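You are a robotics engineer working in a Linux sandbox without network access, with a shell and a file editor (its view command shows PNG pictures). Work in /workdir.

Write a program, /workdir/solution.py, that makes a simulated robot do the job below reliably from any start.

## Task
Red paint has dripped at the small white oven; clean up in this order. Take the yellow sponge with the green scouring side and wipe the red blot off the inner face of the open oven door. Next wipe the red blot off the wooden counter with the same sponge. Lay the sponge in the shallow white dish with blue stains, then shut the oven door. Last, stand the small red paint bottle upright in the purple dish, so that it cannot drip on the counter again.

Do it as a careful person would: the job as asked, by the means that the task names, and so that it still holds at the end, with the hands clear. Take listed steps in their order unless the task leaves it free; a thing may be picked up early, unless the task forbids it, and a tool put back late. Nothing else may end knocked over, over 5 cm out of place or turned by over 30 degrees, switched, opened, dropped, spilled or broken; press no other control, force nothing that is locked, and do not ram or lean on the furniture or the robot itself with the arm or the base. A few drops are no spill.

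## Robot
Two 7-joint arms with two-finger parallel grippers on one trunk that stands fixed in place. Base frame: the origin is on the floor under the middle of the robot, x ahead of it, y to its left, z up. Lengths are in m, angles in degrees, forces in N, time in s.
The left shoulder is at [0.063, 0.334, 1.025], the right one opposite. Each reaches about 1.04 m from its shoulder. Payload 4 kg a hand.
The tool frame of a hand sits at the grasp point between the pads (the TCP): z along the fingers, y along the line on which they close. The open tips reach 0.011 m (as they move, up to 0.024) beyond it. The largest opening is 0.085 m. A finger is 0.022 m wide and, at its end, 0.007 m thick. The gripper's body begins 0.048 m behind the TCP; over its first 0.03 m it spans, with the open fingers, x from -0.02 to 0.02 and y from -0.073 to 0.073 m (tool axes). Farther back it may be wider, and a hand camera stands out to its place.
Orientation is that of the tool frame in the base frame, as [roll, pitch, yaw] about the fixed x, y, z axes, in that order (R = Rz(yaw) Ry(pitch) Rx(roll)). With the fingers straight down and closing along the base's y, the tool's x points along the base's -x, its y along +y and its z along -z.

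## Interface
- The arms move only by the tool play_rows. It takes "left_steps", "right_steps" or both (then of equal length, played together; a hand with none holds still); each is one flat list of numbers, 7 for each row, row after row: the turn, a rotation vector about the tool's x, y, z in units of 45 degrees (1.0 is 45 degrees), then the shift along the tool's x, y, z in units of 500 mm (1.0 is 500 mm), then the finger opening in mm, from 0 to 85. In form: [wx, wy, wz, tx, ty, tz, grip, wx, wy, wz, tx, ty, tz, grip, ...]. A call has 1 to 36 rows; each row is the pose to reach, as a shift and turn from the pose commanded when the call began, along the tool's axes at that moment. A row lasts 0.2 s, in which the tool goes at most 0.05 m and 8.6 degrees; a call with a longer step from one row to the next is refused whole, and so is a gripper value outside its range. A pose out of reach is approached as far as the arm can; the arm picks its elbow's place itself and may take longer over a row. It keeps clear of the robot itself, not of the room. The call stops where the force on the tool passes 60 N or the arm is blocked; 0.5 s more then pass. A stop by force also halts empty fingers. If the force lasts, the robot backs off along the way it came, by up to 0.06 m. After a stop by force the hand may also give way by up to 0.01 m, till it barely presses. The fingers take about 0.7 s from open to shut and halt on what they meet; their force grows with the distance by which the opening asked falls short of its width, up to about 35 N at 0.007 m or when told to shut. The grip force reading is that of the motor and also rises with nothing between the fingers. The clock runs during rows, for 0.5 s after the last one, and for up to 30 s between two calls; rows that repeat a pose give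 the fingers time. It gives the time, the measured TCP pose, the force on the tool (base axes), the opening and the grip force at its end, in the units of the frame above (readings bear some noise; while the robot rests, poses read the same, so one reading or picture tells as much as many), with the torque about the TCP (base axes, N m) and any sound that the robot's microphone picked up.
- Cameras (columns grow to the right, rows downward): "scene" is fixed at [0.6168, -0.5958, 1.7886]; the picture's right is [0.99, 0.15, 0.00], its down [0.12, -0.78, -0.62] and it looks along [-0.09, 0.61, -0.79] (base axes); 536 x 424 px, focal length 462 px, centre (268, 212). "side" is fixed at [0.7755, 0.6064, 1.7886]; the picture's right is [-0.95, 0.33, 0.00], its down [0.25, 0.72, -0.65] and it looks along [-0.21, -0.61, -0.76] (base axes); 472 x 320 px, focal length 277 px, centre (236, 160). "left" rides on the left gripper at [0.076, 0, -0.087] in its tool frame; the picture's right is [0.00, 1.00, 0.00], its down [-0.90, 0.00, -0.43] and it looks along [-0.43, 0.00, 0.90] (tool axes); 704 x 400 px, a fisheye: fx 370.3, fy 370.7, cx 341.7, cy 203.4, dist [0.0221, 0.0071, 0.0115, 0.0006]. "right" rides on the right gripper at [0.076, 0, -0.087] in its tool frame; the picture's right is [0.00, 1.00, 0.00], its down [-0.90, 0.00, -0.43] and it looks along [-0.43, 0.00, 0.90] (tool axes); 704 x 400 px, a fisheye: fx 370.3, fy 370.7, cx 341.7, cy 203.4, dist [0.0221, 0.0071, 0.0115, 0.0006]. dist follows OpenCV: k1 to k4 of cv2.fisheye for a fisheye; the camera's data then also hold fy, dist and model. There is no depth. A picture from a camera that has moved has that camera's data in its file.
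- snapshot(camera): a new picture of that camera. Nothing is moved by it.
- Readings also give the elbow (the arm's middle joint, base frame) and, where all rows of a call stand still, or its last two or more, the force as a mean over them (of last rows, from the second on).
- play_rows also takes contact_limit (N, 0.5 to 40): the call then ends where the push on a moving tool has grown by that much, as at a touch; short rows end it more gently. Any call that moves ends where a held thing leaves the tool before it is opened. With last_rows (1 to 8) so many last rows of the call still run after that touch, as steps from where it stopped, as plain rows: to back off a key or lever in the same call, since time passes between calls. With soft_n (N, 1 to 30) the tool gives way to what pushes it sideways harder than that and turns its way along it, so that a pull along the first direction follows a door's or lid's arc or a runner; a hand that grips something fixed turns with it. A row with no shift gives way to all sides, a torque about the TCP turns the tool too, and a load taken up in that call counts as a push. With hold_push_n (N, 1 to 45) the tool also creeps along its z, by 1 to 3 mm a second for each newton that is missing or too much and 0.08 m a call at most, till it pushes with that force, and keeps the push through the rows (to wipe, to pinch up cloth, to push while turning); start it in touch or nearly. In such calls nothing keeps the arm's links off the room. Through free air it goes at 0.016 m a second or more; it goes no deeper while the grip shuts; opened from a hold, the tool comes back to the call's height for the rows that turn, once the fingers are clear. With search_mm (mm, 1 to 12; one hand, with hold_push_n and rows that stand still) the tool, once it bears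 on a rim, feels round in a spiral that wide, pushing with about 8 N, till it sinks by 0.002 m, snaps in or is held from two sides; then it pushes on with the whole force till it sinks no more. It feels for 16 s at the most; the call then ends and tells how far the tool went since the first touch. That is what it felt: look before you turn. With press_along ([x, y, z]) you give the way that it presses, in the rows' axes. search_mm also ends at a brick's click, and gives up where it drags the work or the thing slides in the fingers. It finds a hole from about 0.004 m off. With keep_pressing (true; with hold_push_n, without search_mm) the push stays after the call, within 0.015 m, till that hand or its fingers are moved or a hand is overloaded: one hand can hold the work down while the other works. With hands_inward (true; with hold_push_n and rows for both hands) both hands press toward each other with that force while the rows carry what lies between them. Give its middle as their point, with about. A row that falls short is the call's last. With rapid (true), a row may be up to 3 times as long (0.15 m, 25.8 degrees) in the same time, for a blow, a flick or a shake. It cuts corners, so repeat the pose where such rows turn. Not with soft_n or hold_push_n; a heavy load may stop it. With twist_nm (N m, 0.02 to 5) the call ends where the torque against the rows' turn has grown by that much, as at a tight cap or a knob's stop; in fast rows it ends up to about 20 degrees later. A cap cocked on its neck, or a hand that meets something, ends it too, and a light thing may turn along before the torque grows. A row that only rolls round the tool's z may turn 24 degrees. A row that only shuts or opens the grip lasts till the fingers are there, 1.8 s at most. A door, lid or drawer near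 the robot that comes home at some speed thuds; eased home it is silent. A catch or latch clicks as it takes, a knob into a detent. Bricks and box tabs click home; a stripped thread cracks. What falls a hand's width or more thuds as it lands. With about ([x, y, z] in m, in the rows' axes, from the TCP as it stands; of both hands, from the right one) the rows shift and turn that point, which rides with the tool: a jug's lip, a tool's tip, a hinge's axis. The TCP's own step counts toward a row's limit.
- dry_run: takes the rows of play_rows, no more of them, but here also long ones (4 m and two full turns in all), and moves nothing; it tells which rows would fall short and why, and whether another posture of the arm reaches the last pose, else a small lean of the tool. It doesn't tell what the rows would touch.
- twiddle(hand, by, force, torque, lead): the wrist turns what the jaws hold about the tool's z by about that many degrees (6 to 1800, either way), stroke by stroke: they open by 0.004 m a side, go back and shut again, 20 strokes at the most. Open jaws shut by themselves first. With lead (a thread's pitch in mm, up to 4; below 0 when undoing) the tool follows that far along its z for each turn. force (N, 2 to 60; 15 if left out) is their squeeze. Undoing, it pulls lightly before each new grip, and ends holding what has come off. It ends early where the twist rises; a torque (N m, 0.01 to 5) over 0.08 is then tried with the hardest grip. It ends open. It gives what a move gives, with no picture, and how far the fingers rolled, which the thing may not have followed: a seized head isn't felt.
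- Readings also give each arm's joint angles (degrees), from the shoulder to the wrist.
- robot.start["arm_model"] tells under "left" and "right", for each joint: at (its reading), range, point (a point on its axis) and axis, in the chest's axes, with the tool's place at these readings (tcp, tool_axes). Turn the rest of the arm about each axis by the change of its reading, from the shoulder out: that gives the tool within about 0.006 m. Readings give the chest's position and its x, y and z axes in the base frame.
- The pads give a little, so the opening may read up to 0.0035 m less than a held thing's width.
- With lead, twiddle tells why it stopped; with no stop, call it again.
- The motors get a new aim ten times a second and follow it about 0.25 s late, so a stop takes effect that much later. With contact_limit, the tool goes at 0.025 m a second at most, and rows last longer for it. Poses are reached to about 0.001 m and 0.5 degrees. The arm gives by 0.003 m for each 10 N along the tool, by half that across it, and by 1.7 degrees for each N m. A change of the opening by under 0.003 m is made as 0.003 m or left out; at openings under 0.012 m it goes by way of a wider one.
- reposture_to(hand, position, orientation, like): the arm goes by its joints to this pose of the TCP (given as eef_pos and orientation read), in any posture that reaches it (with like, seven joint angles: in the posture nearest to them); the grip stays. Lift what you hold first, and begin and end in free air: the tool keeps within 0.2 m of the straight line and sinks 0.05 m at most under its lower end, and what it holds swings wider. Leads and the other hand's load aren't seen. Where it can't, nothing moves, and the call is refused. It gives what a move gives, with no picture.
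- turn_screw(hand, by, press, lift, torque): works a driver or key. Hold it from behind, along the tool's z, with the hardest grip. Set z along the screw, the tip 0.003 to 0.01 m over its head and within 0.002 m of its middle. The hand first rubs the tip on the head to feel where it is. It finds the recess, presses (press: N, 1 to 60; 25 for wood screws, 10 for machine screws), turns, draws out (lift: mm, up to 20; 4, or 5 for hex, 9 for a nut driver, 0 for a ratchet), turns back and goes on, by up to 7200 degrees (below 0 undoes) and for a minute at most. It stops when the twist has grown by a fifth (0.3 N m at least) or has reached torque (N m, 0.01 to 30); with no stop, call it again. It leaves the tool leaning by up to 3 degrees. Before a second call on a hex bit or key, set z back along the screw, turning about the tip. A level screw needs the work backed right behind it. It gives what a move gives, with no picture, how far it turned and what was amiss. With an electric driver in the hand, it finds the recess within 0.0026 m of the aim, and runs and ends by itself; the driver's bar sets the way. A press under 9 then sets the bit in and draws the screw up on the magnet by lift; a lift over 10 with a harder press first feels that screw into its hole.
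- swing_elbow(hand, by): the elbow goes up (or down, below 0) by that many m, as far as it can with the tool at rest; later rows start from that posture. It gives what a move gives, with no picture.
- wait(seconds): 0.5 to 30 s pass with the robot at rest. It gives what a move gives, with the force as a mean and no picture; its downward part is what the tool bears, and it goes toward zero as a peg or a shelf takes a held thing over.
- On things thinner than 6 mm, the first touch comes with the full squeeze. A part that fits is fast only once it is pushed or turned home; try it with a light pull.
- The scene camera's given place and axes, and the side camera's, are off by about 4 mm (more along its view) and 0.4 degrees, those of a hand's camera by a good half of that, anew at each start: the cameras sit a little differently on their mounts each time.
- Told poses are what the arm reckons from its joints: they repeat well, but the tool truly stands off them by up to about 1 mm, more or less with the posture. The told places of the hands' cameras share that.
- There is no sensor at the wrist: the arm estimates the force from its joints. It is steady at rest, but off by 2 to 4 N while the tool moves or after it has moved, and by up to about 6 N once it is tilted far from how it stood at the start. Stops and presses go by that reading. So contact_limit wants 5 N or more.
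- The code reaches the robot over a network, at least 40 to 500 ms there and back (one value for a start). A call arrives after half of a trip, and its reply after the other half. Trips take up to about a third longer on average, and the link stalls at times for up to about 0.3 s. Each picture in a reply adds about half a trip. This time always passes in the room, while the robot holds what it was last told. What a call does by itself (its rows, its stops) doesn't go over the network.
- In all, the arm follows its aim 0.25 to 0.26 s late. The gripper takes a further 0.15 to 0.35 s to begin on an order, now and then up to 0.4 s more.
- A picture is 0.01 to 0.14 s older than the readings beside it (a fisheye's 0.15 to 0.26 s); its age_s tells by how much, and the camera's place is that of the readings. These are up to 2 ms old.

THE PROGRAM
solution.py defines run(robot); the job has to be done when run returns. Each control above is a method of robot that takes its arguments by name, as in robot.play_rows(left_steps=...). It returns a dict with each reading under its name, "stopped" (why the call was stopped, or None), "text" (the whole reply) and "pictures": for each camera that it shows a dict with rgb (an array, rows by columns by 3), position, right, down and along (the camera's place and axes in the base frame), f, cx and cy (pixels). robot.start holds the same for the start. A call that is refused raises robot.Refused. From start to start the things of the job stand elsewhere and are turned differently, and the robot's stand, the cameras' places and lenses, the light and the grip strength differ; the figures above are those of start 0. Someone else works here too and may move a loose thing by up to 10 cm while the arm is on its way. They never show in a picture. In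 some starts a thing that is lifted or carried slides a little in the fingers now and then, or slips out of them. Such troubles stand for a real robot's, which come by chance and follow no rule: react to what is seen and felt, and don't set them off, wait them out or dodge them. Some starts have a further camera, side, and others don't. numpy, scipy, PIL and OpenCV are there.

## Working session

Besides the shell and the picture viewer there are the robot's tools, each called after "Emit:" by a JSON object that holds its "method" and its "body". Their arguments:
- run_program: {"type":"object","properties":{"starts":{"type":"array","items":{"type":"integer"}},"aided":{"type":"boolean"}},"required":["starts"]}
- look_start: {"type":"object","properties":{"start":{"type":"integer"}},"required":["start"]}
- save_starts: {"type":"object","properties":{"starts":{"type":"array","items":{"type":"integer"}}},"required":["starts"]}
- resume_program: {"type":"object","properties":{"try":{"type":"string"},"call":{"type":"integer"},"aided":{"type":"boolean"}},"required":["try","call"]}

Start 0 reads:
t: 0.0
left_eef_pos: [0.3704, 0.0663, 1.2481]
left_orientation: [-180.0, 0.0, -180.0]
left_contact_force: [0.0, 0.0, 0.0]
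left_moment: [0.0, 0.0, 0.0]
left_finger_gap: 0.0852
left_gripper_force: 0.0
left_joint angles: [39.5, 16.7, -1.2, 48.9, 0.4, 114.3, 139.5]
left_elbow: [0.157, 0.257, 1.428]
right_eef_pos: [0.3246, -0.19, 1.2477]
right_orientation: [-180.0, 0.0, -180.0]
right_contact_force: [0.0, 0.0, 0.0]
right_moment: [0.0, 0.0, 0.0]
right_finger_gap: 0.0852
right_gripper_force: 0.1
right_joint angles: [27.2, 0.8, -0.4, 68.4, 0.0, 110.9, 152.4]
right_elbow: [0.0679, -0.3319, 1.446]
chest position: [-0.0002, -0.0001, 1.0248]
chest axes: [[1.0, 0.0, 0.0], [0.0, 1.0, 0.0], [0.0, 0.0, 1.0]]
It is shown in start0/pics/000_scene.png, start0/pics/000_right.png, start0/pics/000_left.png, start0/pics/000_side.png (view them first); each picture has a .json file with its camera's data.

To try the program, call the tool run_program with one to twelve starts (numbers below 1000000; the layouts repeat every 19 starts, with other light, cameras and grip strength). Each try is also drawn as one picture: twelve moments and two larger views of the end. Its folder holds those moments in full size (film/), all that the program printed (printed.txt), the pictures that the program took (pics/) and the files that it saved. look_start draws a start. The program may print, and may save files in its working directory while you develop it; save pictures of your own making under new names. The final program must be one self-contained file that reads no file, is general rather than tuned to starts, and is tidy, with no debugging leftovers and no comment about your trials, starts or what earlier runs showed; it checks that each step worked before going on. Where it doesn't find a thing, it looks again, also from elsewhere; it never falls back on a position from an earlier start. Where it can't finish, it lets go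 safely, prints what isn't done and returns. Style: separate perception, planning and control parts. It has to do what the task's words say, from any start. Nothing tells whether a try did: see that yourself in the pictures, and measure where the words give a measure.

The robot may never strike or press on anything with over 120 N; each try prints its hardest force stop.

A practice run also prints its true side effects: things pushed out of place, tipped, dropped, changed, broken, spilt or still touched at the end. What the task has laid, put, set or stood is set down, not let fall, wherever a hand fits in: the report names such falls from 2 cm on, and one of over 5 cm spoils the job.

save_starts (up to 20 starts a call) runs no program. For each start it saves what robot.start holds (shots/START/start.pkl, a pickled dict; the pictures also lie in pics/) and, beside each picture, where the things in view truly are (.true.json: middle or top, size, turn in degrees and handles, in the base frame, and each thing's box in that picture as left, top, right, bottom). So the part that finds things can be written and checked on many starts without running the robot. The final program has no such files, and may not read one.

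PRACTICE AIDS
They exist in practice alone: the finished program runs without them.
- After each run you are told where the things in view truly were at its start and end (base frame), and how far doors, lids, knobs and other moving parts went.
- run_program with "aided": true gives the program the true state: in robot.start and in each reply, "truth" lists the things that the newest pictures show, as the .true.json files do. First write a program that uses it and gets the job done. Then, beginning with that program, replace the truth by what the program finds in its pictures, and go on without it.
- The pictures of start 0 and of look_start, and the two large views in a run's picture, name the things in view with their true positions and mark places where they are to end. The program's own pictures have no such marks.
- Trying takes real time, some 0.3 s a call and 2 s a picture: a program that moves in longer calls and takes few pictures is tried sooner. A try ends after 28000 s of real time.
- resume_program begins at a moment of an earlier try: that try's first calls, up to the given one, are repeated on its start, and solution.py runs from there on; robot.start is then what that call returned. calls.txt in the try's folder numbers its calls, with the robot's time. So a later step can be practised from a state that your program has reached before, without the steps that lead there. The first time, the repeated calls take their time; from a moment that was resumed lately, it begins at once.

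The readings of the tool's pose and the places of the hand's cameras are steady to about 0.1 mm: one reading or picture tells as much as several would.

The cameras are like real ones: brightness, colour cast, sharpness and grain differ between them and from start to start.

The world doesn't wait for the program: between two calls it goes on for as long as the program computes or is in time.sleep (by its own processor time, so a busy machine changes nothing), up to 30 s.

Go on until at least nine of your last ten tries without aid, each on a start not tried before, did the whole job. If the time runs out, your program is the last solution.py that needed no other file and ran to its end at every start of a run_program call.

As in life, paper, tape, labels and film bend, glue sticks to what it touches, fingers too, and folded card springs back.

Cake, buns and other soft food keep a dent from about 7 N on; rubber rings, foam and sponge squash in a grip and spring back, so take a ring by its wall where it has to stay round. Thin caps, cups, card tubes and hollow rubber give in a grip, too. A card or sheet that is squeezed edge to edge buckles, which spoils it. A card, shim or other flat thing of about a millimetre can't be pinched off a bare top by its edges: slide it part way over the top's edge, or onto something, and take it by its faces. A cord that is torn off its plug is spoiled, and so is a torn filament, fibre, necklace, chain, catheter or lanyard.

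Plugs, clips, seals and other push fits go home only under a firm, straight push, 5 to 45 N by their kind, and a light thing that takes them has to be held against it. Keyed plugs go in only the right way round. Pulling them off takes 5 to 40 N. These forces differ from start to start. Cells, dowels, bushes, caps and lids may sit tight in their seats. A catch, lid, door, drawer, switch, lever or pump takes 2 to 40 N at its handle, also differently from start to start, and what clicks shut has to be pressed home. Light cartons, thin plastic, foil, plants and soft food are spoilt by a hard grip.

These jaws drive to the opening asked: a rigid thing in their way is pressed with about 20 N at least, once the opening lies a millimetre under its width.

```bash
cd /workdir; ls -laR . | head -50; cat start0/pics/*.json; nproc; python3 -c "import cv2, scipy, numpy; print(cv2.__version__, scipy.__version__, numpy.__version__)"
```

```text
.:
total 16
drwxr-xr-x  4 agent agent 4096 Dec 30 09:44 .
drwxr-xr-x 22 root  root  4096 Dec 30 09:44 ..
drwxr-xr-x  2 agent agent 4096 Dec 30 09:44 pics
drwxr-xr-x  3 agent agent 4096 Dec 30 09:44 start0

./pics:
total 8
drwxr-xr-x 2 agent agent 4096 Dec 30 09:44 .
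drwxr-xr-x 4 agent agent 4096 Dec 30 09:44 ..

./start0:
total 12
drwxr-xr-x 3 agent agent 4096 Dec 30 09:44 .
drwxr-xr-x 4 agent agent 4096 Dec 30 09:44 ..
drwxr-xr-x 2 agent agent 4096 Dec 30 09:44 pics

./start0/pics:
total 1304
drwxr-xr-x 2 agent agent   4096 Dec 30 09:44 .
drwxr-xr-x 3 agent agent   4096 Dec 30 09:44 ..
-rw-r--r-- 1 agent agent    272 Jan  1  1970 000_left.json
-rw-r--r-- 1 agent agent 344880 Jan  1  1970 000_left.png
-rw-r--r-- 1 agent agent    271 Jan  1  1970 000_right.json
-rw-r--r-- 1 agent agent 337609 Jan  1  1970 000_right.png
-rw-r--r-- 1 agent agent    198 Jan  1  1970 000_scene.json
-rw-r--r-- 1 agent agent 371928 Jan  1  1970 000_scene.png
-rw-r--r-- 1 agent agent    197 Jan  1  1970 000_side.json
-rw-r--r-- 1 agent agent 247037 Jan  1  1970 000_side.png
{"position": [0.2951, 0.0673, 1.3346], "right": [0.0019, 1.0, -0.0009], "down": [0.9031, -0.0013, 0.4295], "along": [0.4295, -0.0017, -0.9031], "f": 370.3, "cx": 341.7, "cy": 203.4, "fy": 370.7, "dist": [0.0221, 0.0071, 0.0115, 0.0006], "model": "fisheye", "age_s": 0.203}{"position": [0.25, -0.1907, 1.3341], "right": [0.0023, 1.0, -0.0014], "down": [0.9036, -0.0015, 0.4283], "along": [0.4283, -0.0022, -0.9036], "f": 370.3, "cx": 341.7, "cy": 203.4, "fy": 370.7, "dist": [0.0221, 0.0071, 0.0115, 0.0006], "model": "fisheye", "age_s": 0.209}{"position": [0.6168, -0.5958, 1.7886], "right": [0.9888, 0.1492, 0.0], "down": [0.1175, -0.7789, -0.6161], "along": [-0.0919, 0.6092, -0.7877], "f": 461.7, "cx": 268.0, "cy": 212.0, "age_s": 0.035}{"position": [0.7755, 0.6064, 1.7886], "right": [-0.9453, 0.3262, 0.0], "down": [0.2478, 0.718, -0.6504], "along": [-0.2122, -0.6148, -0.7596], "f": 276.7, "cx": 236.0, "cy": 160.0, "age_s": 0.051}2
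4.12.0 1.16.1 2.3.5
```

View /workdir/start0/pics/000_scene.png

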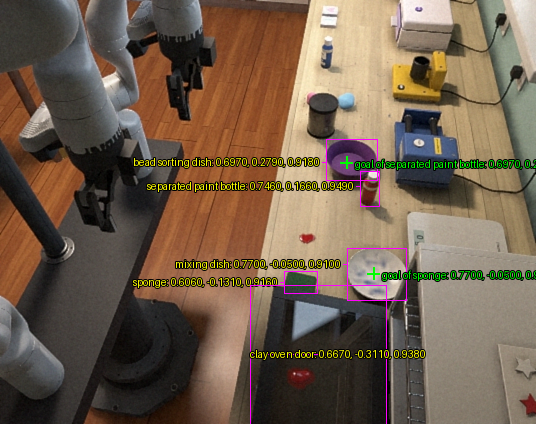

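View /workdir/start0/pics/000_side.png

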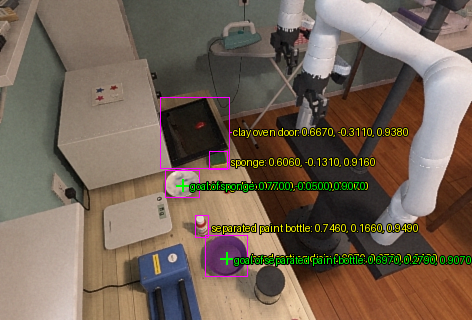

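View /workdir/start0/pics/000_left.png

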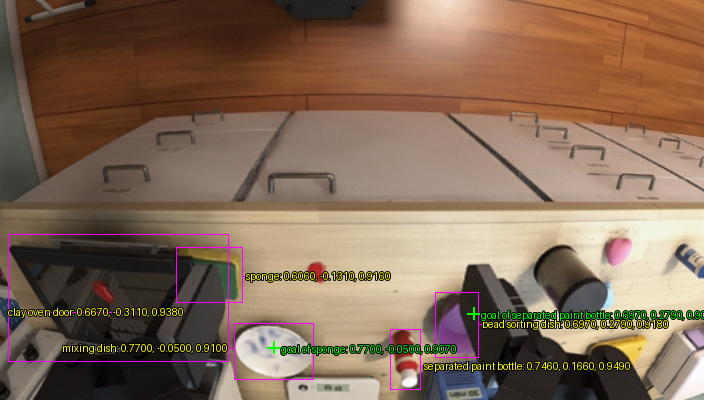

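View /workdir/start0/pics/000_right.png

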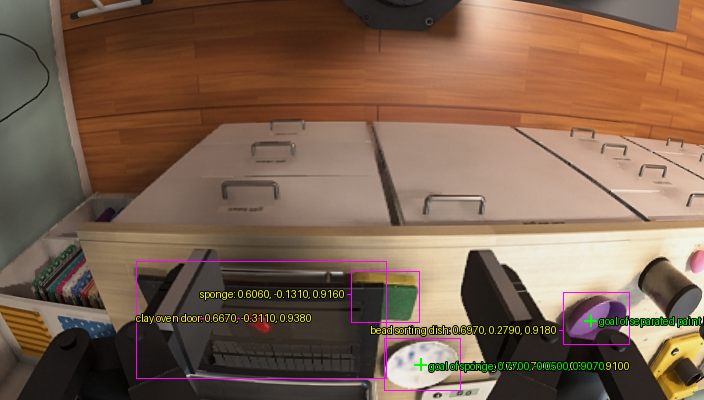

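Emit:
{"method": "save_starts", "body": {"starts": [0,1,2,3,4,5,6,7,8,9,10,11,12,13,14,15,16,17,18]}}

```text
shots/0: start.pkl, pics/000_scene.true.json, pics/000_right.true.json, pics/000_left.true.json, pics/000_side.true.json
shots/1: start.pkl, pics/000_scene.true.json, pics/000_right.true.json, pics/000_left.true.json, pics/000_side.true.json
shots/2: start.pkl, pics/000_scene.true.json, pics/000_right.true.json, pics/000_left.true.json, pics/000_side.true.json
shots/3: start.pkl, pics/000_scene.true.json, pics/000_right.true.json, pics/000_left.true.json, pics/000_side.true.json
shots/4: start.pkl, pics/000_scene.true.json, pics/000_right.true.json, pics/000_left.true.json, pics/000_side.true.json
shots/5: start.pkl, pics/000_scene.true.json, pics/000_right.true.json, pics/000_left.true.json, pics/000_side.true.json
shots/6: start.pkl, pics/000_scene.true.json, pics/000_right.true.json, pics/000_left.true.json, pics/000_side.true.json
shots/7: start.pkl, pics/000_scene.true.json, pics/000_right.true.json, pics/000_left.true.json, pics/000_side.true.json
shots/8: start.pkl, pics/000_scene.true.json, pics/000_right.true.json, pics/000_left.true.json, pics/000_side.true.json
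shots/9: start.pkl, pics/000_scene.true.json, pics/000_right.true.json, pics/000_left.true.json, pics/000_side.true.json
shots/10: start.pkl, pics/000_scene.true.json, pics/000_right.true.json, pics/000_left.true.json, pics/000_side.true.json
shots/11: start.pkl, pics/000_scene.true.json, pics/000_right.true.json, pics/000_left.true.json, pics/000_side.true.json
shots/12: start.pkl, pics/000_scene.true.json, pics/000_right.true.json, pics/000_left.true.json, pics/000_side.true.json
shots/13: start.pkl, pics/000_scene.true.json, pics/000_right.true.json, pics/000_left.true.json, pics/000_side.true.json
shots/14: start.pkl, pics/000_scene.true.json, pics/000_right.true.json, pics/000_left.true.json, pics/000_side.true.json
shots/15: start.pkl, pics/000_scene.true.json, pics/000_right.true.json, pics/000_left.true.json, pics/000_side.true.json
shots/16: start.pkl, pics/000_scene.true.json, pics/000_right.true.json, pics/000_left.true.json, pics/000_side.true.json
shots/17: start.pkl, pics/000_scene.true.json, pics/000_right.true.json, pics/000_left.true.json, pics/000_side.true.json
shots/18: start.pkl, pics/000_scene.true.json, pics/000_right.true.json, pics/000_left.true.json, pics/000_side.true.json
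```

```bash
cd /workdir; ls -R shots/0 shots/1; for f in shots/0/pics/*.true.json; do echo $f; cat $f; echo; done; python3 -c "
import pickle
d=pickle.load(open('shots/0/start.pkl','rb'))
for k,v in d.items():
    if k!='pictures': print(k, v)
    else:
        for c,p in v.items(): print(c,{a:(b if a!='rgb' else b.shape) for a,b in p.items()})
"
```

```text
shots/0:
pics
start.pkl

shots/0/pics:
000_left.json
000_left.png
000_left.true.json
000_right.json
000_right.png
000_right.true.json
000_scene.json
000_scene.png
000_scene.true.json
000_side.json
000_side.png
000_side.true.json

shots/1:
pics
start.pkl

shots/1/pics:
000_left.json
000_left.png
000_left.true.json
000_right.json
000_right.png
000_right.true.json
000_scene.json
000_scene.png
000_scene.true.json
000_side.json
000_side.png
000_side.true.json
shots/0/pics/000_left.true.json
{"time_s": 0.0, "things": [{"name": "sponge", "centre": [0.606, -0.131, 0.916], "corners": [[0.581, -0.083, 0.903], [0.572, -0.173, 0.903], [0.631, -0.179, 0.903], [0.64, -0.09, 0.917]], "top_z": 0.932, "box": [176, 247, 242, 302]}, {"name": "mixing dish", "centre": [0.77, -0.05, 0.91], "size": [0.13, 0.127, 0.02], "yaw": 0.0, "tilt": 0, "foot_top_z": [0.9, 0.92], "box": [234, 323, 313, 379]}, {"name": "clay oven door", "centre": [0.667, -0.311, 0.938], "handles": [[0.567, -0.308, 0.906]], "moves": "turns", "axis": [0.0, -1.0, 0.0], "pivot": [0.787, -0.35, 0.922], "now": 82.7, "shut_open": [0.0, 88.0], "box": [8, 234, 228, 361]}, {"name": "separated paint bottle", "centre": [0.746, 0.166, 0.949], "size": [0.035, 0.035, 0.098], "yaw": 158.0, "tilt": 0, "foot_top_z": [0.9, 0.998], "box": [390, 329, 420, 389]}, {"name": "bead sorting dish", "centre": [0.697, 0.279, 0.918], "size": [0.132, 0.129, 0.036], "yaw": -10.0, "tilt": 0, "foot_top_z":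 [0.9, 0.936], "box": [435, 292, 478, 357]}]}
shots/0/pics/000_right.true.json
{"time_s": 0.0, "things": [{"name": "sponge", "centre": [0.606, -0.131, 0.916], "corners": [[0.581, -0.083, 0.903], [0.572, -0.173, 0.903], [0.631, -0.179, 0.903], [0.64, -0.09, 0.917]], "top_z": 0.932, "box": [351, 271, 419, 322]}, {"name": "mixing dish", "centre": [0.77, -0.05, 0.91], "size": [0.13, 0.127, 0.02], "yaw": 0.0, "tilt": 0, "foot_top_z": [0.9, 0.92], "box": [384, 338, 460, 390]}, {"name": "clay oven door", "centre": [0.667, -0.311, 0.938], "handles": [[0.567, -0.308, 0.906]], "moves": "turns", "axis": [0.0, -1.0, 0.0], "pivot": [0.787, -0.35, 0.922], "now": 82.7, "shut_open": [0.0, 88.0], "box": [136, 261, 386, 378]}, {"name": "separated paint bottle", "centre": [0.746, 0.166, 0.949], "size": [0.035, 0.035, 0.098], "yaw": 158.0, "tilt": 0, "foot_top_z": [0.9, 0.998]}, {"name": "bead sorting dish", "centre": [0.697, 0.279, 0.918], "size": [0.132, 0.129, 0.036], "yaw": -10.0, "tilt": 0, "foot_top_z": [0.9, 0.936], "box": [563, 292, 629, 344]}]}
shots/0/pics/000_scene.true.json
{"time_s": 0.0, "things": [{"name": "sponge", "centre": [0.606, -0.131, 0.916], "corners": [[0.581, -0.083, 0.903], [0.572, -0.173, 0.903], [0.631, -0.179, 0.903], [0.64, -0.09, 0.917]], "top_z": 0.932, "box": [284, 271, 317, 293]}, {"name": "mixing dish", "centre": [0.77, -0.05, 0.91], "size": [0.13, 0.127, 0.02], "yaw": 0.0, "tilt": 0, "foot_top_z": [0.9, 0.92], "box": [347, 248, 406, 300]}, {"name": "clay oven door", "centre": [0.667, -0.311, 0.938], "handles": [[0.567, -0.308, 0.906]], "moves": "turns", "axis": [0.0, -1.0, 0.0], "pivot": [0.787, -0.35, 0.922], "now": 82.7, "shut_open": [0.0, 88.0], "box": [250, 285, 386, 424]}, {"name": "separated paint bottle", "centre": [0.746, 0.166, 0.949], "size": [0.035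, 0.035, 0.098], "yaw": 158.0, "tilt": 0, "foot_top_z": [0.9, 0.998], "box": [360, 171, 379, 206]}, {"name": "bead sorting dish", "centre": [0.697, 0.279, 0.918], "size": [0.132, 0.129, 0.036], "yaw": -10.0, "tilt": 0, "foot_top_z": [0.9, 0.936], "box": [326, 139, 377, 180]}]}
shots/0/pics/000_side.true.json
{"time_s": 0.0, "things": [{"name": "sponge", "centre": [0.606, -0.131, 0.916], "corners": [[0.581, -0.083, 0.903], [0.572, -0.173, 0.903], [0.631, -0.179, 0.903], [0.64, -0.09, 0.917]], "top_z": 0.932, "box": [209, 151, 227, 169]}, {"name": "mixing dish", "centre": [0.77, -0.05, 0.91], "size": [0.13, 0.127, 0.02], "yaw": 0.0, "tilt": 0, "foot_top_z": [0.9, 0.92], "box": [165, 170, 199, 197]}, {"name": "clay oven door", "centre": [0.667, -0.311, 0.938], "handles": [[0.567, -0.308, 0.906]], "moves": "turns", "axis": [0.0, -1.0, 0.0], "pivot": [0.787, -0.35, 0.922], "now": 82.7, "shut_open": [0.0, 88.0], "box": [160, 97, 229, 168]}, {"name": "separated paint bottle", "centre": [0.746, 0.166, 0.949], "size": [0.035, 0.035, 0.098], "yaw": 158.0, "tilt": 0, "foot_top_z": [0.9, 0.998], "box": [195, 215, 208, 237]}, {"name": "bead sorting dish", "centre": [0.697, 0.279, 0.918], "size": [0.132, 0.129, 0.036], "yaw": -10.0, "tilt": 0, "foot_top_z": [0.9, 0.936], "box": [205, 235, 247, 276]}]}
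stopped None
text t: 0.0
left_eef_pos: [0.3704, 0.0663, 1.2481]
left_orientation: [-180.0, 0.0, -180.0]
left_contact_force: [0.0, 0.0, 0.0]
left_moment: [0.0, 0.0, 0.0]
left_finger_gap: 0.0852
left_gripper_force: 0.0
left_joint angles: [39.5, 16.7, -1.2, 48.9, 0.4, 114.3, 139.5]
left_elbow: [0.157, 0.257, 1.428]
right_eef_pos: [0.3246, -0.19, 1.2477]
right_orientation: [-180.0, 0.0, -180.0]
right_contact_force: [0.0, 0.0, 0.0]
right_moment: [0.0, 0.0, 0.0]
right_finger_gap: 0.0852
right_gripper_force: 0.1
right_joint angles: [27.2, 0.8, -0.4, 68.4, 0.0, 110.9, 152.4]
right_elbow: [0.0679, -0.3319, 1.446]
chest position: [-0.0002, -0.0001, 1.0248]
chest axes: [[1.0, 0.0, 0.0], [0.0, 1.0, 0.0], [0.0, 0.0, 1.0]]
t 0.0
left_eef_pos [0.3704, 0.0663, 1.2481]
left_orientation [-180.0, 0.0, -180.0]
left_contact_force [0.0, 0.0, 0.0]
left_moment [0.0, 0.0, 0.0]
left_finger_gap 0.0852
left_gripper_force 0.0
left_joint angles [39.5, 16.7, -1.2, 48.9, 0.4, 114.3, 139.5]
left_elbow [0.157, 0.257, 1.428]
right_eef_pos [0.3246, -0.19, 1.2477]
right_orientation [-180.0, 0.0, -180.0]
right_contact_force [0.0, 0.0, 0.0]
right_moment [0.0, 0.0, 0.0]
right_finger_gap 0.0852
right_gripper_force 0.1
right_joint angles [27.2, 0.8, -0.4, 68.4, 0.0, 110.9, 152.4]
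right_elbow [0.0679, -0.3319, 1.446]
chest position [-0.0002, -0.0001, 1.0248]
chest axes [[1.0, 0.0, 0.0], [0.0, 1.0, 0.0], [0.0, 0.0, 1.0]]
scene {'position': array([ 0.6168, -0.5958,  1.7886]), 'right': array([0.9888, 0.1492, 0.    ]), 'down': array([ 0.1175, -0.7789, -0.6161]), 'along': array([-0.0919,  0.6092, -0.7877]), 'f': 461.7, 'cx': 268.0, 'cy': 212.0, 'age_s': 0.035, 'rgb': (424, 536, 3)}
right {'position': array([ 0.25  , -0.1907,  1.3341]), 'right': array([ 0.0023,  1.    , -0.0014]), 'down': array([ 0.9036, -0.0015,  0.4283]), 'along': array([ 0.4283, -0.0022, -0.9036]), 'f': 370.3, 'cx': 341.7, 'cy': 203.4, 'fy': 370.7, 'dist': array([0.0221, 0.0071, 0.0115, 0.0006]), 'model': 'fisheye', 'age_s': 0.209, 'rgb': (400, 704, 3)}
left {'position': array([0.2951, 0.0673, 1.3346]), 'right': array([ 1.9e-03,  1.0e+00, -9.0e-04]), 'down': array([ 0.9031, -0.0013,  0.4295]), 'along': array([ 0.4295, -0.0017, -0.9031]), 'f': 370.3, 'cx': 341.7, 'cy': 203.4, 'fy': 370.7, 'dist': array([0.0221, 0.0071, 0.0115, 0.0006]), 'model': 'fisheye', 'age_s': 0.203, 'rgb': (400, 704, 3)}
side {'position': array([0.7755, 0.6064, 1.7886]), 'right': array([-0.9453,  0.3262,  0.    ]), 'down': array([ 0.2478,  0.718 , -0.6504]), 'along': array([-0.2122, -0.6148, -0.7596]), 'f': 276.7, 'cx': 236.0, 'cy': 160.0, 'age_s': 0.051, 'rgb': (320, 472, 3)}
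arm_model {'left': {'at': [39.49, 16.74, -1.22, 48.9, 0.41, 114.32, 139.51], 'range': [[-175.0, 175.0], [-126.0, 126.0], [-175.0, 175.0], [2.0, 145.0], [-175.0, 175.0], [-117.0, 117.0], [-175.0, 175.0]], 'point': [[0.06, 0.33, -0.1284], [0.0634, 0.3341, 0.0], [0.1142, 0.3005, 0.2015], [0.1568, 0.2572, 0.403], [0.2971, 0.129, 0.489], [0.3703, 0.0662, 0.5327], [0.3703, 0.0661, 0.3652]], 'axis': [[0.0, 0.0, -1.0], [0.636, 0.7717, 0.0], [0.2222, -0.1831, 0.9576], [0.6515, 0.7586, -0.0061], [0.6927, -0.5916, 0.4125], [0.6493, 0.7606, 0.0005], [0.0009, -0.0001, -1.0]], 'slides': [False, False, False, False, False, False, False], 'tcp': [0.3705, 0.066, 0.2232], 'tool_axes': [[-1.0, 0.0, -0.0009], [0.0, 1.0, -0.0001], [0.0009, -0.0001, -1.0]]}, 'right': {'at': [27.19, 0.8, -0.43, 68.38, 0.02, 110.87, 152.36], 'range': [[-175.0, 175.0], [-126.0, 126.0], [-175.0, 175.0], [2.0, 145.0], [-175.0, 175.0], [-117.0, 117.0], [-175.0, 175.0]], 'point': [[0.06, -0.33, -0.1284], [0.0625, -0.3348, 0.0], [0.068, -0.3391, 0.2104], [0.0676, -0.3321, 0.4207], [0.2373, -0.2362, 0.4948], [0.3249, -0.1901, 0.5325], [0.3248, -0.19, 0.365]], 'axis': [[0.0, 0.0, 1.0], [-0.4569, 0.8895, 0.0], [-0.0124, -0.0064, -0.9999], [-0.4636, 0.886, 0.0001], [-0.8282, -0.4333, -0.3555], [-0.4635, 0.8861, -0.0001], [0.0006, 0.0005, 1.0]], 'slides': [False, False, False, False, False, False, False], 'tcp': [0.3247, -0.1901, 0.223], 'tool_axes': [[-1.0, 0.0005, 0.0006], [0.0005, 1.0, -0.0005], [-0.0006, -0.0005, -1.0]]}}
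```

```bash
cd /workdir; python3 -c "
import json,glob,pickle
for s in range(19):
    th={}
    for f in sorted(glob.glob(f'shots/{s}/pics/*.true.json')):
        for t in json.load(open(f))['things']:
            t=dict(t); t.pop('box',None); th[t['name']]=t
    d=pickle.load(open(f'shots/{s}/start.pkl','rb'))
    print('==',s, {c:(p['rgb'].shape[:2],round(p['f']),p['position'].round(2).tolist(),p.get('model')) for c,p in d['pictures'].items()}, d['left_eef_pos'], d['right_eef_pos'], d['chest position'])
    for t in th.values(): print('   ',json.dumps(t))
"
```

```text
== 0 {'scene': ((424, 536), 462, [0.62, -0.6, 1.79], None), 'right': ((400, 704), 370, [0.25, -0.19, 1.33], 'fisheye'), 'left': ((400, 704), 370, [0.3, 0.07, 1.33], 'fisheye'), 'side': ((320, 472), 277, [0.78, 0.61, 1.79], None)} [0.3704, 0.0663, 1.2481] [0.3246, -0.19, 1.2477] [-0.0002, -0.0001, 1.0248]
    {"name": "sponge", "centre": [0.606, -0.131, 0.916], "corners": [[0.581, -0.083, 0.903], [0.572, -0.173, 0.903], [0.631, -0.179, 0.903], [0.64, -0.09, 0.917]], "top_z": 0.932}
    {"name": "mixing dish", "centre": [0.77, -0.05, 0.91], "size": [0.13, 0.127, 0.02], "yaw": 0.0, "tilt": 0, "foot_top_z": [0.9, 0.92]}
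    {"name": "clay oven door", "centre": [0.667, -0.311, 0.938], "handles": [[0.567, -0.308, 0.906]], "moves": "turns", "axis": [0.0, -1.0, 0.0], "pivot": [0.787, -0.35, 0.922], "now": 82.7, "shut_open": [0.0, 88.0]}
    {"name": "separated paint bottle", "centre": [0.746, 0.166, 0.949], "size": [0.035, 0.035, 0.098], "yaw": 158.0, "tilt": 0, "foot_top_z": [0.9, 0.998]}
    {"name": "bead sorting dish", "centre": [0.697, 0.279, 0.918], "size": [0.132, 0.129, 0.036], "yaw": -10.0, "tilt": 0, "foot_top_z": [0.9, 0.936]}
== 1 {'scene': ((424, 536), 513, [0.81, -0.65, 1.72], None), 'right': ((400, 704), 370, [0.22, -0.23, 1.33], 'fisheye'), 'left': ((400, 704), 370, [0.29, 0.08, 1.33], 'fisheye'), 'side': ((320, 472), 416, [0.92, 0.86, 1.95], None)} [0.3674, 0.0813, 1.2479] [0.2986, -0.2294, 1.2482] [0.0002, -0.0002, 1.0246]
    {"name": "sponge", "centre": [0.581, -0.093, 0.916], "corners": [[0.62, -0.056, 0.903], [0.532, -0.071, 0.917], [0.542, -0.13, 0.903], [0.63, -0.115, 0.903]], "top_z": 0.932}
    {"name": "mixing dish", "centre": [0.74, -0.011, 0.91], "size": [0.13, 0.127, 0.02], "yaw": -179.0, "tilt": 0, "foot_top_z": [0.9, 0.92]}
    {"name": "clay oven door", "centre": [0.667, -0.311, 0.938], "handles": [[0.567, -0.308, 0.906]], "moves": "turns", "axis": [0.0, -1.0, 0.0], "pivot": [0.787, -0.35, 0.922], "now": 82.7, "shut_open": [0.0, 88.0]}
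    {"name": "separated paint bottle", "centre": [0.624, 0.177, 0.949], "size": [0.035, 0.035, 0.098], "yaw": -125.0, "tilt": 0, "foot_top_z": [0.9, 0.998]}
    {"name": "bead sorting dish", "centre": [0.735, 0.217, 0.918], "size": [0.132, 0.129, 0.036], "yaw": 89.0, "tilt": 0, "foot_top_z": [0.9, 0.936]}
== 2 {'scene': ((424, 536), 414, [0.99, 0.6, 1.71], None), 'right': ((400, 704), 370, [0.27, -0.14, 1.33], 'fisheye'), 'left': ((400, 704), 370, [0.28, 0.12, 1.33], 'fisheye'), 'side': ((320, 472), 440, [0.9, 1.28, 2.19], None)} [0.3561, 0.1208, 1.2478] [0.3502, -0.1375, 1.2477] [-0.0001, 0.0, 1.0247]
    {"name": "sponge", "centre": [0.616, -0.045, 0.916], "corners": [[0.635, 0.005, 0.903], [0.577, -0.008, 0.903], [0.597, -0.095, 0.917], [0.655, -0.082, 0.903]], "top_z": 0.932}
    {"name": "mixing dish", "centre": [0.77, 0.0, 0.91], "size": [0.13, 0.127, 0.02], "yaw": 0.0, "tilt": 0, "foot_top_z": [0.9, 0.92]}
    {"name": "clay oven door", "centre": [0.667, -0.261, 0.938], "handles": [[0.567, -0.258, 0.906]], "moves": "turns", "axis": [0.0, -1.0, 0.0], "pivot": [0.787, -0.3, 0.922], "now": 82.7, "shut_open": [0.0, 88.0]}
    {"name": "separated paint bottle", "centre": [0.626, 0.368, 0.949], "size": [0.035, 0.035, 0.098], "yaw": -14.0, "tilt": 0, "foot_top_z": [0.9, 0.998]}
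    {"name": "bead sorting dish", "centre": [0.714, 0.22, 0.918], "size": [0.132, 0.129, 0.036], "yaw": 108.0, "tilt": 0, "foot_top_z": [0.9, 0.936]}
== 3 {'scene': ((424, 536), 445, [0.28, 0.84, 1.65], None), 'right': ((400, 704), 370, [0.25, -0.18, 1.33], 'fisheye'), 'left': ((400, 704), 370, [0.28, 0.12, 1.33], 'fisheye'), 'side': ((320, 472), 399, [0.58, -0.55, 1.79], None)} [0.3543, 0.1258, 1.248] [0.3297, -0.1811, 1.2483] [-0.0, 0.0003, 1.0247]
    {"name": "sponge", "centre": [0.588, -0.041, 0.916], "corners": [[0.617, 0.005, 0.903], [0.535, -0.032, 0.903], [0.559, -0.087, 0.903], [0.641, -0.05, 0.929]], "top_z": 0.932}
    {"name": "mixing dish", "centre": [0.77, 0.0, 0.91], "size": [0.13, 0.127, 0.02], "yaw": 0.0, "tilt": 0, "foot_top_z": [0.9, 0.92]}
    {"name": "clay oven door", "centre": [0.667, -0.261, 0.938], "handles": [[0.567, -0.258, 0.906]], "moves": "turns", "axis": [0.0, -1.0, 0.0], "pivot": [0.787, -0.3, 0.922], "now": 82.7, "shut_open": [0.0, 88.0]}
    {"name": "separated paint bottle", "centre": [0.733, 0.481, 0.949], "size": [0.035, 0.035, 0.098], "yaw": -60.0, "tilt": 0, "foot_top_z": [0.9, 0.998]}
    {"name": "bead sorting dish", "centre": [0.744, 0.188, 0.918], "size": [0.132, 0.129, 0.036], "yaw": 95.0, "tilt": 0, "foot_top_z": [0.9, 0.936]}
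== 4 {'scene': ((424, 536), 480, [0.33, 0.75, 1.57], None), 'right': ((400, 704), 370, [0.23, -0.22, 1.33], 'fisheye'), 'left': ((400, 704), 370, [0.29, 0.1, 1.33], 'fisheye'), 'side': ((320, 472), 287, [0.82, 0.49, 1.84], None)} [0.363, 0.0982, 1.248] [0.3076, -0.2177, 1.2478] [-0.0, -0.0001, 1.0249]
    {"name": "sponge", "centre": [0.547, -0.084, 0.916], "corners": [[0.53, -0.033, 0.903], [0.507, -0.12, 0.903], [0.564, -0.135, 0.903], [0.587, -0.048, 0.917]], "top_z": 0.932}
    {"name": "mixing dish", "centre": [0.742, -0.035, 0.91], "size": [0.13, 0.127, 0.02], "yaw": -90.0, "tilt": 0, "foot_top_z": [0.9, 0.92]}
    {"name": "clay oven door", "centre": [0.667, -0.311, 0.938], "handles": [[0.567, -0.308, 0.906]], "moves": "turns", "axis": [0.0, -1.0, 0.0], "pivot": [0.787, -0.35, 0.922], "now": 82.7, "shut_open": [0.0, 88.0]}
    {"name": "separated paint bottle", "centre": [0.617, 0.171, 0.949], "size": [0.035, 0.035, 0.098], "yaw": 107.0, "tilt": 0, "foot_top_z": [0.9, 0.998]}
    {"name": "bead sorting dish", "centre": [0.73, 0.24, 0.918], "size": [0.132, 0.129, 0.036], "yaw": 0.0, "tilt": 0, "foot_top_z": [0.9, 0.936]}
== 5 {'scene': ((424, 536), 496, [0.39, -0.5, 1.85], None), 'right': ((400, 704), 370, [0.23, -0.22, 1.33], 'fisheye'), 'left': ((400, 704), 370, [0.28, 0.13, 1.34], 'fisheye'), 'side': ((320, 472), 415, [0.83, 0.72, 2.12], None)} [0.3542, 0.1267, 1.2479] [0.3071, -0.2176, 1.248] [0.0002, -0.0, 1.0246]
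    {"name": "sponge", "centre": [0.634, -0.088, 0.916], "corners": [[0.608, -0.041, 0.903], [0.58, -0.094, 0.917], [0.66, -0.135, 0.929], [0.688, -0.083, 0.903]], "top_z": 0.932}
    {"name": "mixing dish", "centre": [0.77, -0.05, 0.91], "size": [0.13, 0.127, 0.02], "yaw": 0.0, "tilt": 0, "foot_top_z": [0.9, 0.92]}
    {"name": "clay oven door", "centre": [0.667, -0.311, 0.938], "handles": [[0.567, -0.308, 0.906]], "moves": "turns", "axis": [0.0, -1.0, 0.0], "pivot": [0.787, -0.35, 0.922], "now": 82.7, "shut_open": [0.0, 88.0]}
    {"name": "separated paint bottle", "centre": [0.727, 0.308, 0.949], "size": [0.035, 0.035, 0.098], "yaw": -12.0, "tilt": 0, "foot_top_z": [0.9, 0.998]}
    {"name": "bead sorting dish", "centre": [0.751, 0.1, 0.918], "size": [0.132, 0.129, 0.036], "yaw": 83.0, "tilt": 0, "foot_top_z": [0.9, 0.936]}
== 6 {'scene': ((424, 536), 497, [0.48, -0.64, 1.74], None), 'right': ((400, 704), 370, [0.25, -0.19, 1.33], 'fisheye'), 'left': ((400, 704), 370, [0.29, 0.09, 1.33], 'fisheye'), 'side': ((320, 472), 323, [0.41, 0.65, 1.69], None)} [0.3649, 0.092, 1.2471] [0.3227, -0.1936, 1.2486] [-0.0, -0.0001, 1.0247]
    {"name": "sponge", "centre": [0.638, -0.073, 0.916], "corners": [[0.597, -0.038, 0.929], [0.59, -0.097, 0.903], [0.679, -0.108, 0.903], [0.686, -0.049, 0.917]], "top_z": 0.932}
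    {"name": "mixing dish", "centre": [0.77, -0.05, 0.91], "size": [0.13, 0.127, 0.02], "yaw": 0.0, "tilt": 0, "foot_top_z": [0.9, 0.92]}
    {"name": "clay oven door", "centre": [0.667, -0.311, 0.938], "handles": [[0.567, -0.308, 0.906]], "moves": "turns", "axis": [0.0, -1.0, 0.0], "pivot": [0.787, -0.35, 0.922], "now": 82.7, "shut_open": [0.0, 88.0]}
    {"name": "separated paint bottle", "centre": [0.695, 0.093, 0.949], "size": [0.035, 0.035, 0.098], "yaw": -128.0, "tilt": 0, "foot_top_z": [0.9, 0.998]}
    {"name": "bead sorting dish", "centre": [0.688, 0.225, 0.918], "size": [0.132, 0.129, 0.036], "yaw": -93.0, "tilt": 0, "foot_top_z": [0.9, 0.936]}
== 7 {'scene': ((424, 536), 498, [0.82, -0.47, 1.86], None), 'right': ((400, 704), 370, [0.25, -0.18, 1.33], 'fisheye'), 'left': ((400, 704), 370, [0.28, 0.11, 1.34], 'fisheye'), 'side': ((320, 472), 283, [0.74, 0.52, 1.86], None)} [0.3593, 0.1119, 1.2482] [0.3295, -0.1811, 1.2482] [0.0001, -0.0001, 1.0247]
    {"name": "sponge", "centre": [0.645, -0.093, 0.916], "corners": [[0.624, -0.043, 0.903], [0.607, -0.131, 0.917], [0.666, -0.143, 0.929], [0.683, -0.055, 0.903]], "top_z": 0.932}
    {"name": "mixing dish", "centre": [0.77, -0.05, 0.91], "size": [0.13, 0.127, 0.02], "yaw": 0.0, "tilt": 0, "foot_top_z": [0.9, 0.92]}
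    {"name": "clay oven door", "centre": [0.667, -0.311, 0.938], "handles": [[0.567, -0.308, 0.906]], "moves": "turns", "axis": [0.0, -1.0, 0.0], "pivot": [0.787, -0.35, 0.922], "now": 82.7, "shut_open": [0.0, 88.0]}
    {"name": "separated paint bottle", "centre": [0.601, 0.303, 0.949], "size": [0.035, 0.035, 0.098], "yaw": -8.0, "tilt": 0, "foot_top_z": [0.9, 0.998]}
    {"name": "bead sorting dish", "centre": [0.715, 0.237, 0.918], "size": [0.132, 0.129, 0.036], "yaw": 72.0, "tilt": 0, "foot_top_z": [0.9, 0.936]}
== 8 {'scene': ((424, 536), 527, [0.43, -0.62, 1.8], None), 'right': ((400, 704), 370, [0.24, -0.2, 1.33], 'fisheye'), 'left': ((400, 704), 370, [0.3, 0.06, 1.33], 'fisheye'), 'side': ((320, 472), 318, [0.73, 0.54, 1.76], None)} [0.3723, 0.0551, 1.248] [0.3176, -0.2017, 1.2482] [-0.0, -0.0002, 1.0246]
    {"name": "sponge", "centre": [0.564, -0.165, 0.916], "corners": [[0.609, -0.136, 0.917], [0.52, -0.134, 0.929], [0.519, -0.194, 0.917], [0.608, -0.196, 0.903]], "top_z": 0.932}
    {"name": "mixing dish", "centre": [0.77, -0.1, 0.91], "size": [0.13, 0.127, 0.02], "yaw": 0.0, "tilt": 0, "foot_top_z": [0.9, 0.92]}
    {"name": "clay oven door", "centre": [0.667, -0.361, 0.938], "handles": [[0.567, -0.358, 0.906]], "moves": "turns", "axis": [0.0, -1.0, 0.0], "pivot": [0.787, -0.4, 0.922], "now": 82.7, "shut_open": [0.0, 88.0]}
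    {"name": "separated paint bottle", "centre": [0.527, 0.232, 0.949], "size": [0.035, 0.035, 0.098], "yaw": -172.0, "tilt": 0, "foot_top_z": [0.9, 0.998]}
    {"name": "bead sorting dish", "centre": [0.694, 0.106, 0.918], "size": [0.132, 0.129, 0.036], "yaw": -178.0, "tilt": 0, "foot_top_z": [0.9, 0.936]}
== 9 {'scene': ((424, 536), 507, [0.82, -0.63, 1.71], None), 'right': ((400, 704), 370, [0.24, -0.21, 1.33], 'fisheye'), 'left': ((400, 704), 370, [0.29, 0.09, 1.33], 'fisheye'), 'side': ((320, 472), 294, [0.83, 0.66, 1.62], None)} [0.364, 0.0941, 1.2478] [0.3116, -0.2115, 1.2477] [0.0001, 0.0, 1.025]
    {"name": "sponge", "centre": [0.556, -0.114, 0.916], "corners": [[0.516, -0.078, 0.917], [0.508, -0.138, 0.903], [0.596, -0.15, 0.903], [0.604, -0.09, 0.903]], "top_z": 0.932}
    {"name": "mixing dish", "centre": [0.746, -0.051, 0.91], "size": [0.13, 0.127, 0.02], "yaw": 87.0, "tilt": 0, "foot_top_z": [0.9, 0.92]}
    {"name": "clay oven door", "centre": [0.667, -0.311, 0.938], "handles": [[0.567, -0.308, 0.906]], "moves": "turns", "axis": [0.0, -1.0, 0.0], "pivot": [0.787, -0.35, 0.922], "now": 82.7, "shut_open": [0.0, 88.0]}
    {"name": "separated paint bottle", "centre": [0.54, 0.224, 0.949], "size": [0.035, 0.035, 0.098], "yaw": 118.0, "tilt": 0, "foot_top_z": [0.9, 0.998]}
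    {"name": "bead sorting dish", "centre": [0.692, 0.192, 0.918], "size": [0.132, 0.129, 0.036], "yaw": 158.0, "tilt": 0, "foot_top_z": [0.9, 0.936]}
== 10 {'scene': ((424, 536), 582, [0.39, -0.96, 1.94], None), 'right': ((400, 704), 370, [0.24, -0.2, 1.33], 'fisheye'), 'left': ((400, 704), 370, [0.29, 0.09, 1.34], 'fisheye'), 'side': ((320, 472), 405, [0.76, 0.95, 1.94], None)} [0.3636, 0.0958, 1.2485] [0.3161, -0.2043, 1.2482] [-0.0001, 0.0002, 1.0248]
    {"name": "sponge", "centre": [0.61, -0.132, 0.916], "corners": [[0.574, -0.092, 0.903], [0.559, -0.15, 0.903], [0.646, -0.172, 0.917], [0.661, -0.114, 0.903]], "top_z": 0.932}
    {"name": "mixing dish", "centre": [0.77, -0.1, 0.91], "size": [0.13, 0.127, 0.02], "yaw": 0.0, "tilt": 0, "foot_top_z": [0.9, 0.92]}
    {"name": "clay oven door", "centre": [0.667, -0.361, 0.938], "handles": [[0.567, -0.358, 0.906]], "moves": "turns", "axis": [0.0, -1.0, 0.0], "pivot": [0.787, -0.4, 0.922], "now": 82.7, "shut_open": [0.0, 88.0]}
    {"name": "separated paint bottle", "centre": [0.75, 0.331, 0.949], "size": [0.035, 0.035, 0.098], "yaw": -177.0, "tilt": 0, "foot_top_z": [0.9, 0.998]}
    {"name": "bead sorting dish", "centre": [0.678, 0.161, 0.918], "size": [0.132, 0.129, 0.036], "yaw": -36.0, "tilt": 0, "foot_top_z": [0.9, 0.936]}
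== 11 {'scene': ((424, 536), 502, [0.63, -0.65, 1.75], None), 'right': ((400, 704), 370, [0.26, -0.17, 1.33], 'fisheye'), 'left': ((400, 704), 370, [0.29, 0.07, 1.34], 'fisheye'), 'side': ((320, 472), 412, [0.85, 0.83, 1.99], None)} [0.3698, 0.0672, 1.2485] [0.3351, -0.1711, 1.2481] [-0.0001, -0.0, 1.0248]
    {"name": "sponge", "centre": [0.61, -0.115, 0.916], "corners": [[0.628, -0.064, 0.903], [0.556, -0.117, 0.917], [0.592, -0.166, 0.903], [0.664, -0.113, 0.903]], "top_z": 0.932}
    {"name": "mixing dish", "centre": [0.77, -0.05, 0.91], "size": [0.13, 0.127, 0.02], "yaw": 0.0, "tilt": 0, "foot_top_z": [0.9, 0.92]}
    {"name": "clay oven door", "centre": [0.667, -0.311, 0.938], "handles": [[0.567, -0.308, 0.906]], "moves": "turns", "axis": [0.0, -1.0, 0.0], "pivot": [0.787, -0.35, 0.922], "now": 82.7, "shut_open": [0.0, 88.0]}
    {"name": "separated paint bottle", "centre": [0.54, 0.248, 0.949], "size": [0.035, 0.035, 0.098], "yaw": 126.0, "tilt": 0, "foot_top_z": [0.9, 0.998]}
    {"name": "bead sorting dish", "centre": [0.701, 0.193, 0.918], "size": [0.132, 0.129, 0.036], "yaw": -28.0, "tilt": 0, "foot_top_z": [0.9, 0.936]}
== 12 {'scene': ((424, 536), 388, [0.77, 0.7, 1.66], None), 'right': ((400, 704), 370, [0.23, -0.23, 1.33], 'fisheye'), 'left': ((400, 704), 370, [0.29, 0.09, 1.34], 'fisheye'), 'side': ((320, 472), 440, [0.75, -1.08, 1.73], None)} [0.3657, 0.0864, 1.2482] [0.3011, -0.2263, 1.2479] [-0.0001, 0.0, 1.0247]
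    {"name": "sponge", "centre": [0.587, -0.091, 0.916], "corners": [[0.561, -0.044, 0.903], [0.553, -0.133, 0.903], [0.613, -0.138, 0.903], [0.621, -0.049, 0.917]], "top_z": 0.932}
    {"name": "mixing dish", "centre": [0.82, -0.05, 0.91], "size": [0.13, 0.127, 0.02], "yaw": 0.0, "tilt": 0, "foot_top_z": [0.9, 0.92]}
    {"name": "clay oven door", "centre": [0.717, -0.311, 0.938], "handles": [[0.617, -0.308, 0.906]], "moves": "turns", "axis": [0.0, -1.0, 0.0], "pivot": [0.837, -0.35, 0.922], "now": 82.7, "shut_open": [0.0, 88.0]}
    {"name": "separated paint bottle", "centre": [0.65, 0.121, 0.949], "size": [0.035, 0.035, 0.098], "yaw": -146.0, "tilt": 0, "foot_top_z": [0.9, 0.998]}
    {"name": "bead sorting dish", "centre": [0.743, 0.235, 0.918], "size": [0.132, 0.129, 0.036], "yaw": -176.0, "tilt": 0, "foot_top_z": [0.9, 0.936]}
== 13 {'scene': ((424, 536), 400, [0.66, 0.79, 1.66], None), 'right': ((400, 704), 370, [0.26, -0.18, 1.33], 'fisheye'), 'left': ((400, 704), 370, [0.29, 0.1, 1.34], 'fisheye'), 'side': ((320, 472), 380, [0.93, -0.38, 1.9], None)} [0.3636, 0.0969, 1.2483] [0.3311, -0.1771, 1.2479] [-0.0, -0.0001, 1.0247]
    {"name": "sponge", "centre": [0.602, -0.1, 0.916], "corners": [[0.625, -0.051, 0.903], [0.548, -0.097, 0.917], [0.579, -0.149, 0.903], [0.656, -0.103, 0.903]], "top_z": 0.932}
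    {"name": "mixing dish", "centre": [0.785, 0.114, 0.91], "size": [0.13, 0.127, 0.02], "yaw": -89.0, "tilt": 0, "foot_top_z": [0.9, 0.92]}
    {"name": "clay oven door", "centre": [0.717, -0.311, 0.938], "handles": [[0.617, -0.308, 0.906]], "moves": "turns", "axis": [0.0, -1.0, 0.0], "pivot": [0.837, -0.35, 0.922], "now": 82.7, "shut_open": [0.0, 88.0]}
    {"name": "separated paint bottle", "centre": [0.648, 0.154, 0.949], "size": [0.035, 0.035, 0.098], "yaw": -110.0, "tilt": 0, "foot_top_z": [0.9, 0.998]}
    {"name": "bead sorting dish", "centre": [0.773, 0.276, 0.918], "size": [0.132, 0.129, 0.036], "yaw": -168.0, "tilt": 0, "foot_top_z": [0.9, 0.936]}
== 14 {'scene': ((424, 536), 537, [0.95, 0.9, 1.93], None), 'right': ((400, 704), 370, [0.26, -0.17, 1.33], 'fisheye'), 'left': ((400, 704), 370, [0.29, 0.08, 1.33], 'fisheye'), 'side': ((320, 472), 370, [0.82, -0.63, 1.71], None)} [0.3671, 0.082, 1.2479] [0.3357, -0.1684, 1.2473] [-0.0, -0.0001, 1.0248]
    {"name": "sponge", "centre": [0.548, -0.101, 0.916], "corners": [[0.545, -0.047, 0.903], [0.499, -0.124, 0.903], [0.551, -0.155, 0.917], [0.597, -0.078, 0.929]], "top_z": 0.932}
    {"name": "mixing dish", "centre": [0.77, -0.05, 0.91], "size": [0.13, 0.127, 0.02], "yaw": 0.0, "tilt": 0, "foot_top_z": [0.9, 0.92]}
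    {"name": "clay oven door", "centre": [0.667, -0.311, 0.938], "handles": [[0.567, -0.308, 0.906]], "moves": "turns", "axis": [0.0, -1.0, 0.0], "pivot": [0.787, -0.35, 0.922], "now": 82.7, "shut_open": [0.0, 88.0]}
    {"name": "separated paint bottle", "centre": [0.567, 0.268, 0.949], "size": [0.035, 0.035, 0.098], "yaw": -156.0, "tilt": 0, "foot_top_z": [0.9, 0.998]}
    {"name": "bead sorting dish", "centre": [0.69, 0.247, 0.918], "size": [0.132, 0.129, 0.036], "yaw": -114.0, "tilt": 0, "foot_top_z": [0.9, 0.936]}
== 15 {'scene': ((424, 536), 379, [0.89, 0.64, 1.73], None), 'right': ((400, 704), 370, [0.26, -0.18, 1.33], 'fisheye'), 'left': ((400, 704), 370, [0.28, 0.13, 1.33], 'fisheye'), 'side': ((320, 472), 372, [0.24, -0.54, 1.73], None)} [0.3543, 0.126, 1.2481] [0.3309, -0.1801, 1.2478] [0.0002, -0.0001, 1.0248]
    {"name": "sponge", "centre": [0.558, -0.022, 0.916], "corners": [[0.518, 0.015, 0.929], [0.509, -0.044, 0.903], [0.598, -0.059, 0.903], [0.607, 0.0, 0.903]], "top_z": 0.932}
    {"name": "mixing dish", "centre": [0.759, -0.02, 0.91], "size": [0.13, 0.127, 0.02], "yaw": 88.0, "tilt": 0, "foot_top_z": [0.9, 0.92]}
    {"name": "clay oven door", "centre": [0.667, -0.261, 0.938], "handles": [[0.567, -0.258, 0.906]], "moves": "turns", "axis": [0.0, -1.0, 0.0], "pivot": [0.787, -0.3, 0.922], "now": 82.7, "shut_open": [0.0, 88.0]}
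    {"name": "separated paint bottle", "centre": [0.603, 0.282, 0.949], "size": [0.035, 0.035, 0.098], "yaw": -58.0, "tilt": 0, "foot_top_z": [0.9, 0.998]}
    {"name": "bead sorting dish", "centre": [0.73, 0.29, 0.918], "size": [0.132, 0.129, 0.036], "yaw": 0.0, "tilt": 0, "foot_top_z": [0.9, 0.936]}
== 16 {'scene': ((424, 536), 516, [0.65, -0.63, 1.82], None), 'right': ((400, 704), 370, [0.23, -0.22, 1.33], 'fisheye'), 'left': ((400, 704), 370, [0.29, 0.08, 1.33], 'fisheye'), 'side': ((320, 472), 301, [0.54, 0.55, 1.82], None)} [0.3687, 0.0756, 1.248] [0.3063, -0.2193, 1.2481] [0.0001, 0.0001, 1.0248]
    {"name": "sponge", "centre": [0.607, -0.175, 0.916], "corners": [[0.59, -0.124, 0.903], [0.566, -0.21, 0.903], [0.624, -0.226, 0.917], [0.648, -0.14, 0.929]], "top_z": 0.932}
    {"name": "mixing dish", "centre": [0.82, -0.1, 0.91], "size": [0.13, 0.127, 0.02], "yaw": 0.0, "tilt": 0, "foot_top_z": [0.9, 0.92]}
    {"name": "clay oven door", "centre": [0.717, -0.361, 0.938], "handles": [[0.617, -0.358, 0.906]], "moves": "turns", "axis": [0.0, -1.0, 0.0], "pivot": [0.837, -0.4, 0.922], "now": 82.7, "shut_open": [0.0, 88.0]}
    {"name": "separated paint bottle", "centre": [0.709, 0.26, 0.949], "size": [0.035, 0.035, 0.098], "yaw": 59.0, "tilt": 0, "foot_top_z": [0.9, 0.998]}
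    {"name": "bead sorting dish", "centre": [0.804, 0.086, 0.918], "size": [0.132, 0.129, 0.036], "yaw": 177.0, "tilt": 0, "foot_top_z": [0.9, 0.936]}
== 17 {'scene': ((424, 536), 506, [0.72, -0.45, 1.86], None), 'right': ((400, 704), 370, [0.27, -0.15, 1.33], 'fisheye'), 'left': ((400, 704), 370, [0.27, 0.14, 1.33], 'fisheye'), 'side': ((320, 472), 409, [0.71, 1.14, 1.89], None)} [0.3506, 0.1362, 1.2471] [0.346, -0.148, 1.2479] [0.0, -0.0001, 1.0247]
    {"name": "sponge", "centre": [0.568, -0.044, 0.916], "corners": [[0.541, 0.002, 0.903], [0.515, -0.052, 0.903], [0.595, -0.09, 0.917], [0.621, -0.036, 0.903]], "top_z": 0.932}
    {"name": "mixing dish", "centre": [0.77, 0.0, 0.91], "size": [0.13, 0.127, 0.02], "yaw": 0.0, "tilt": 0, "foot_top_z": [0.9, 0.92]}
    {"name": "clay oven door", "centre": [0.667, -0.261, 0.938], "handles": [[0.567, -0.258, 0.906]], "moves": "turns", "axis": [0.0, -1.0, 0.0], "pivot": [0.787, -0.3, 0.922], "now": 82.7, "shut_open": [0.0, 88.0]}
    {"name": "separated paint bottle", "centre": [0.711, 0.473, 0.949], "size": [0.035, 0.035, 0.098], "yaw": -7.0, "tilt": 0, "foot_top_z": [0.9, 0.998]}
    {"name": "bead sorting dish", "centre": [0.686, 0.246, 0.918], "size": [0.132, 0.129, 0.036], "yaw": 94.0, "tilt": 0, "foot_top_z": [0.9, 0.936]}
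== 18 {'scene': ((424, 536), 481, [0.67, -0.63, 1.76], None), 'right': ((400, 704), 370, [0.24, -0.21, 1.33], 'fisheye'), 'left': ((400, 704), 370, [0.28, 0.13, 1.34], 'fisheye'), 'side': ((320, 472), 396, [0.78, 0.91, 2.0], None)} [0.3536, 0.1273, 1.2484] [0.3113, -0.2116, 1.248] [-0.0, -0.0, 1.0249]
    {"name": "sponge", "centre": [0.564, -0.109, 0.916], "corners": [[0.537, -0.063, 0.903], [0.532, -0.152, 0.903], [0.591, -0.155, 0.903], [0.596, -0.066, 0.929]], "top_z": 0.932}
    {"name": "mixing dish", "centre": [0.748, 0.003, 0.91], "size": [0.13, 0.127, 0.02], "yaw": 169.0, "tilt": 0, "foot_top_z": [0.9, 0.92]}
    {"name": "clay oven door", "centre": [0.667, -0.311, 0.938], "handles": [[0.567, -0.308, 0.906]], "moves": "turns", "axis": [0.0, -1.0, 0.0], "pivot": [0.787, -0.35, 0.922], "now": 82.7, "shut_open": [0.0, 88.0]}
    {"name": "separated paint bottle", "centre": [0.577, 0.306, 0.949], "size": [0.035, 0.035, 0.098], "yaw": 95.0, "tilt": 0, "foot_top_z": [0.9, 0.998]}
    {"name": "bead sorting dish", "centre": [0.703, 0.262, 0.918], "size": [0.132, 0.129, 0.036], "yaw": -119.0, "tilt": 0, "foot_top_z": [0.9, 0.936]}
```

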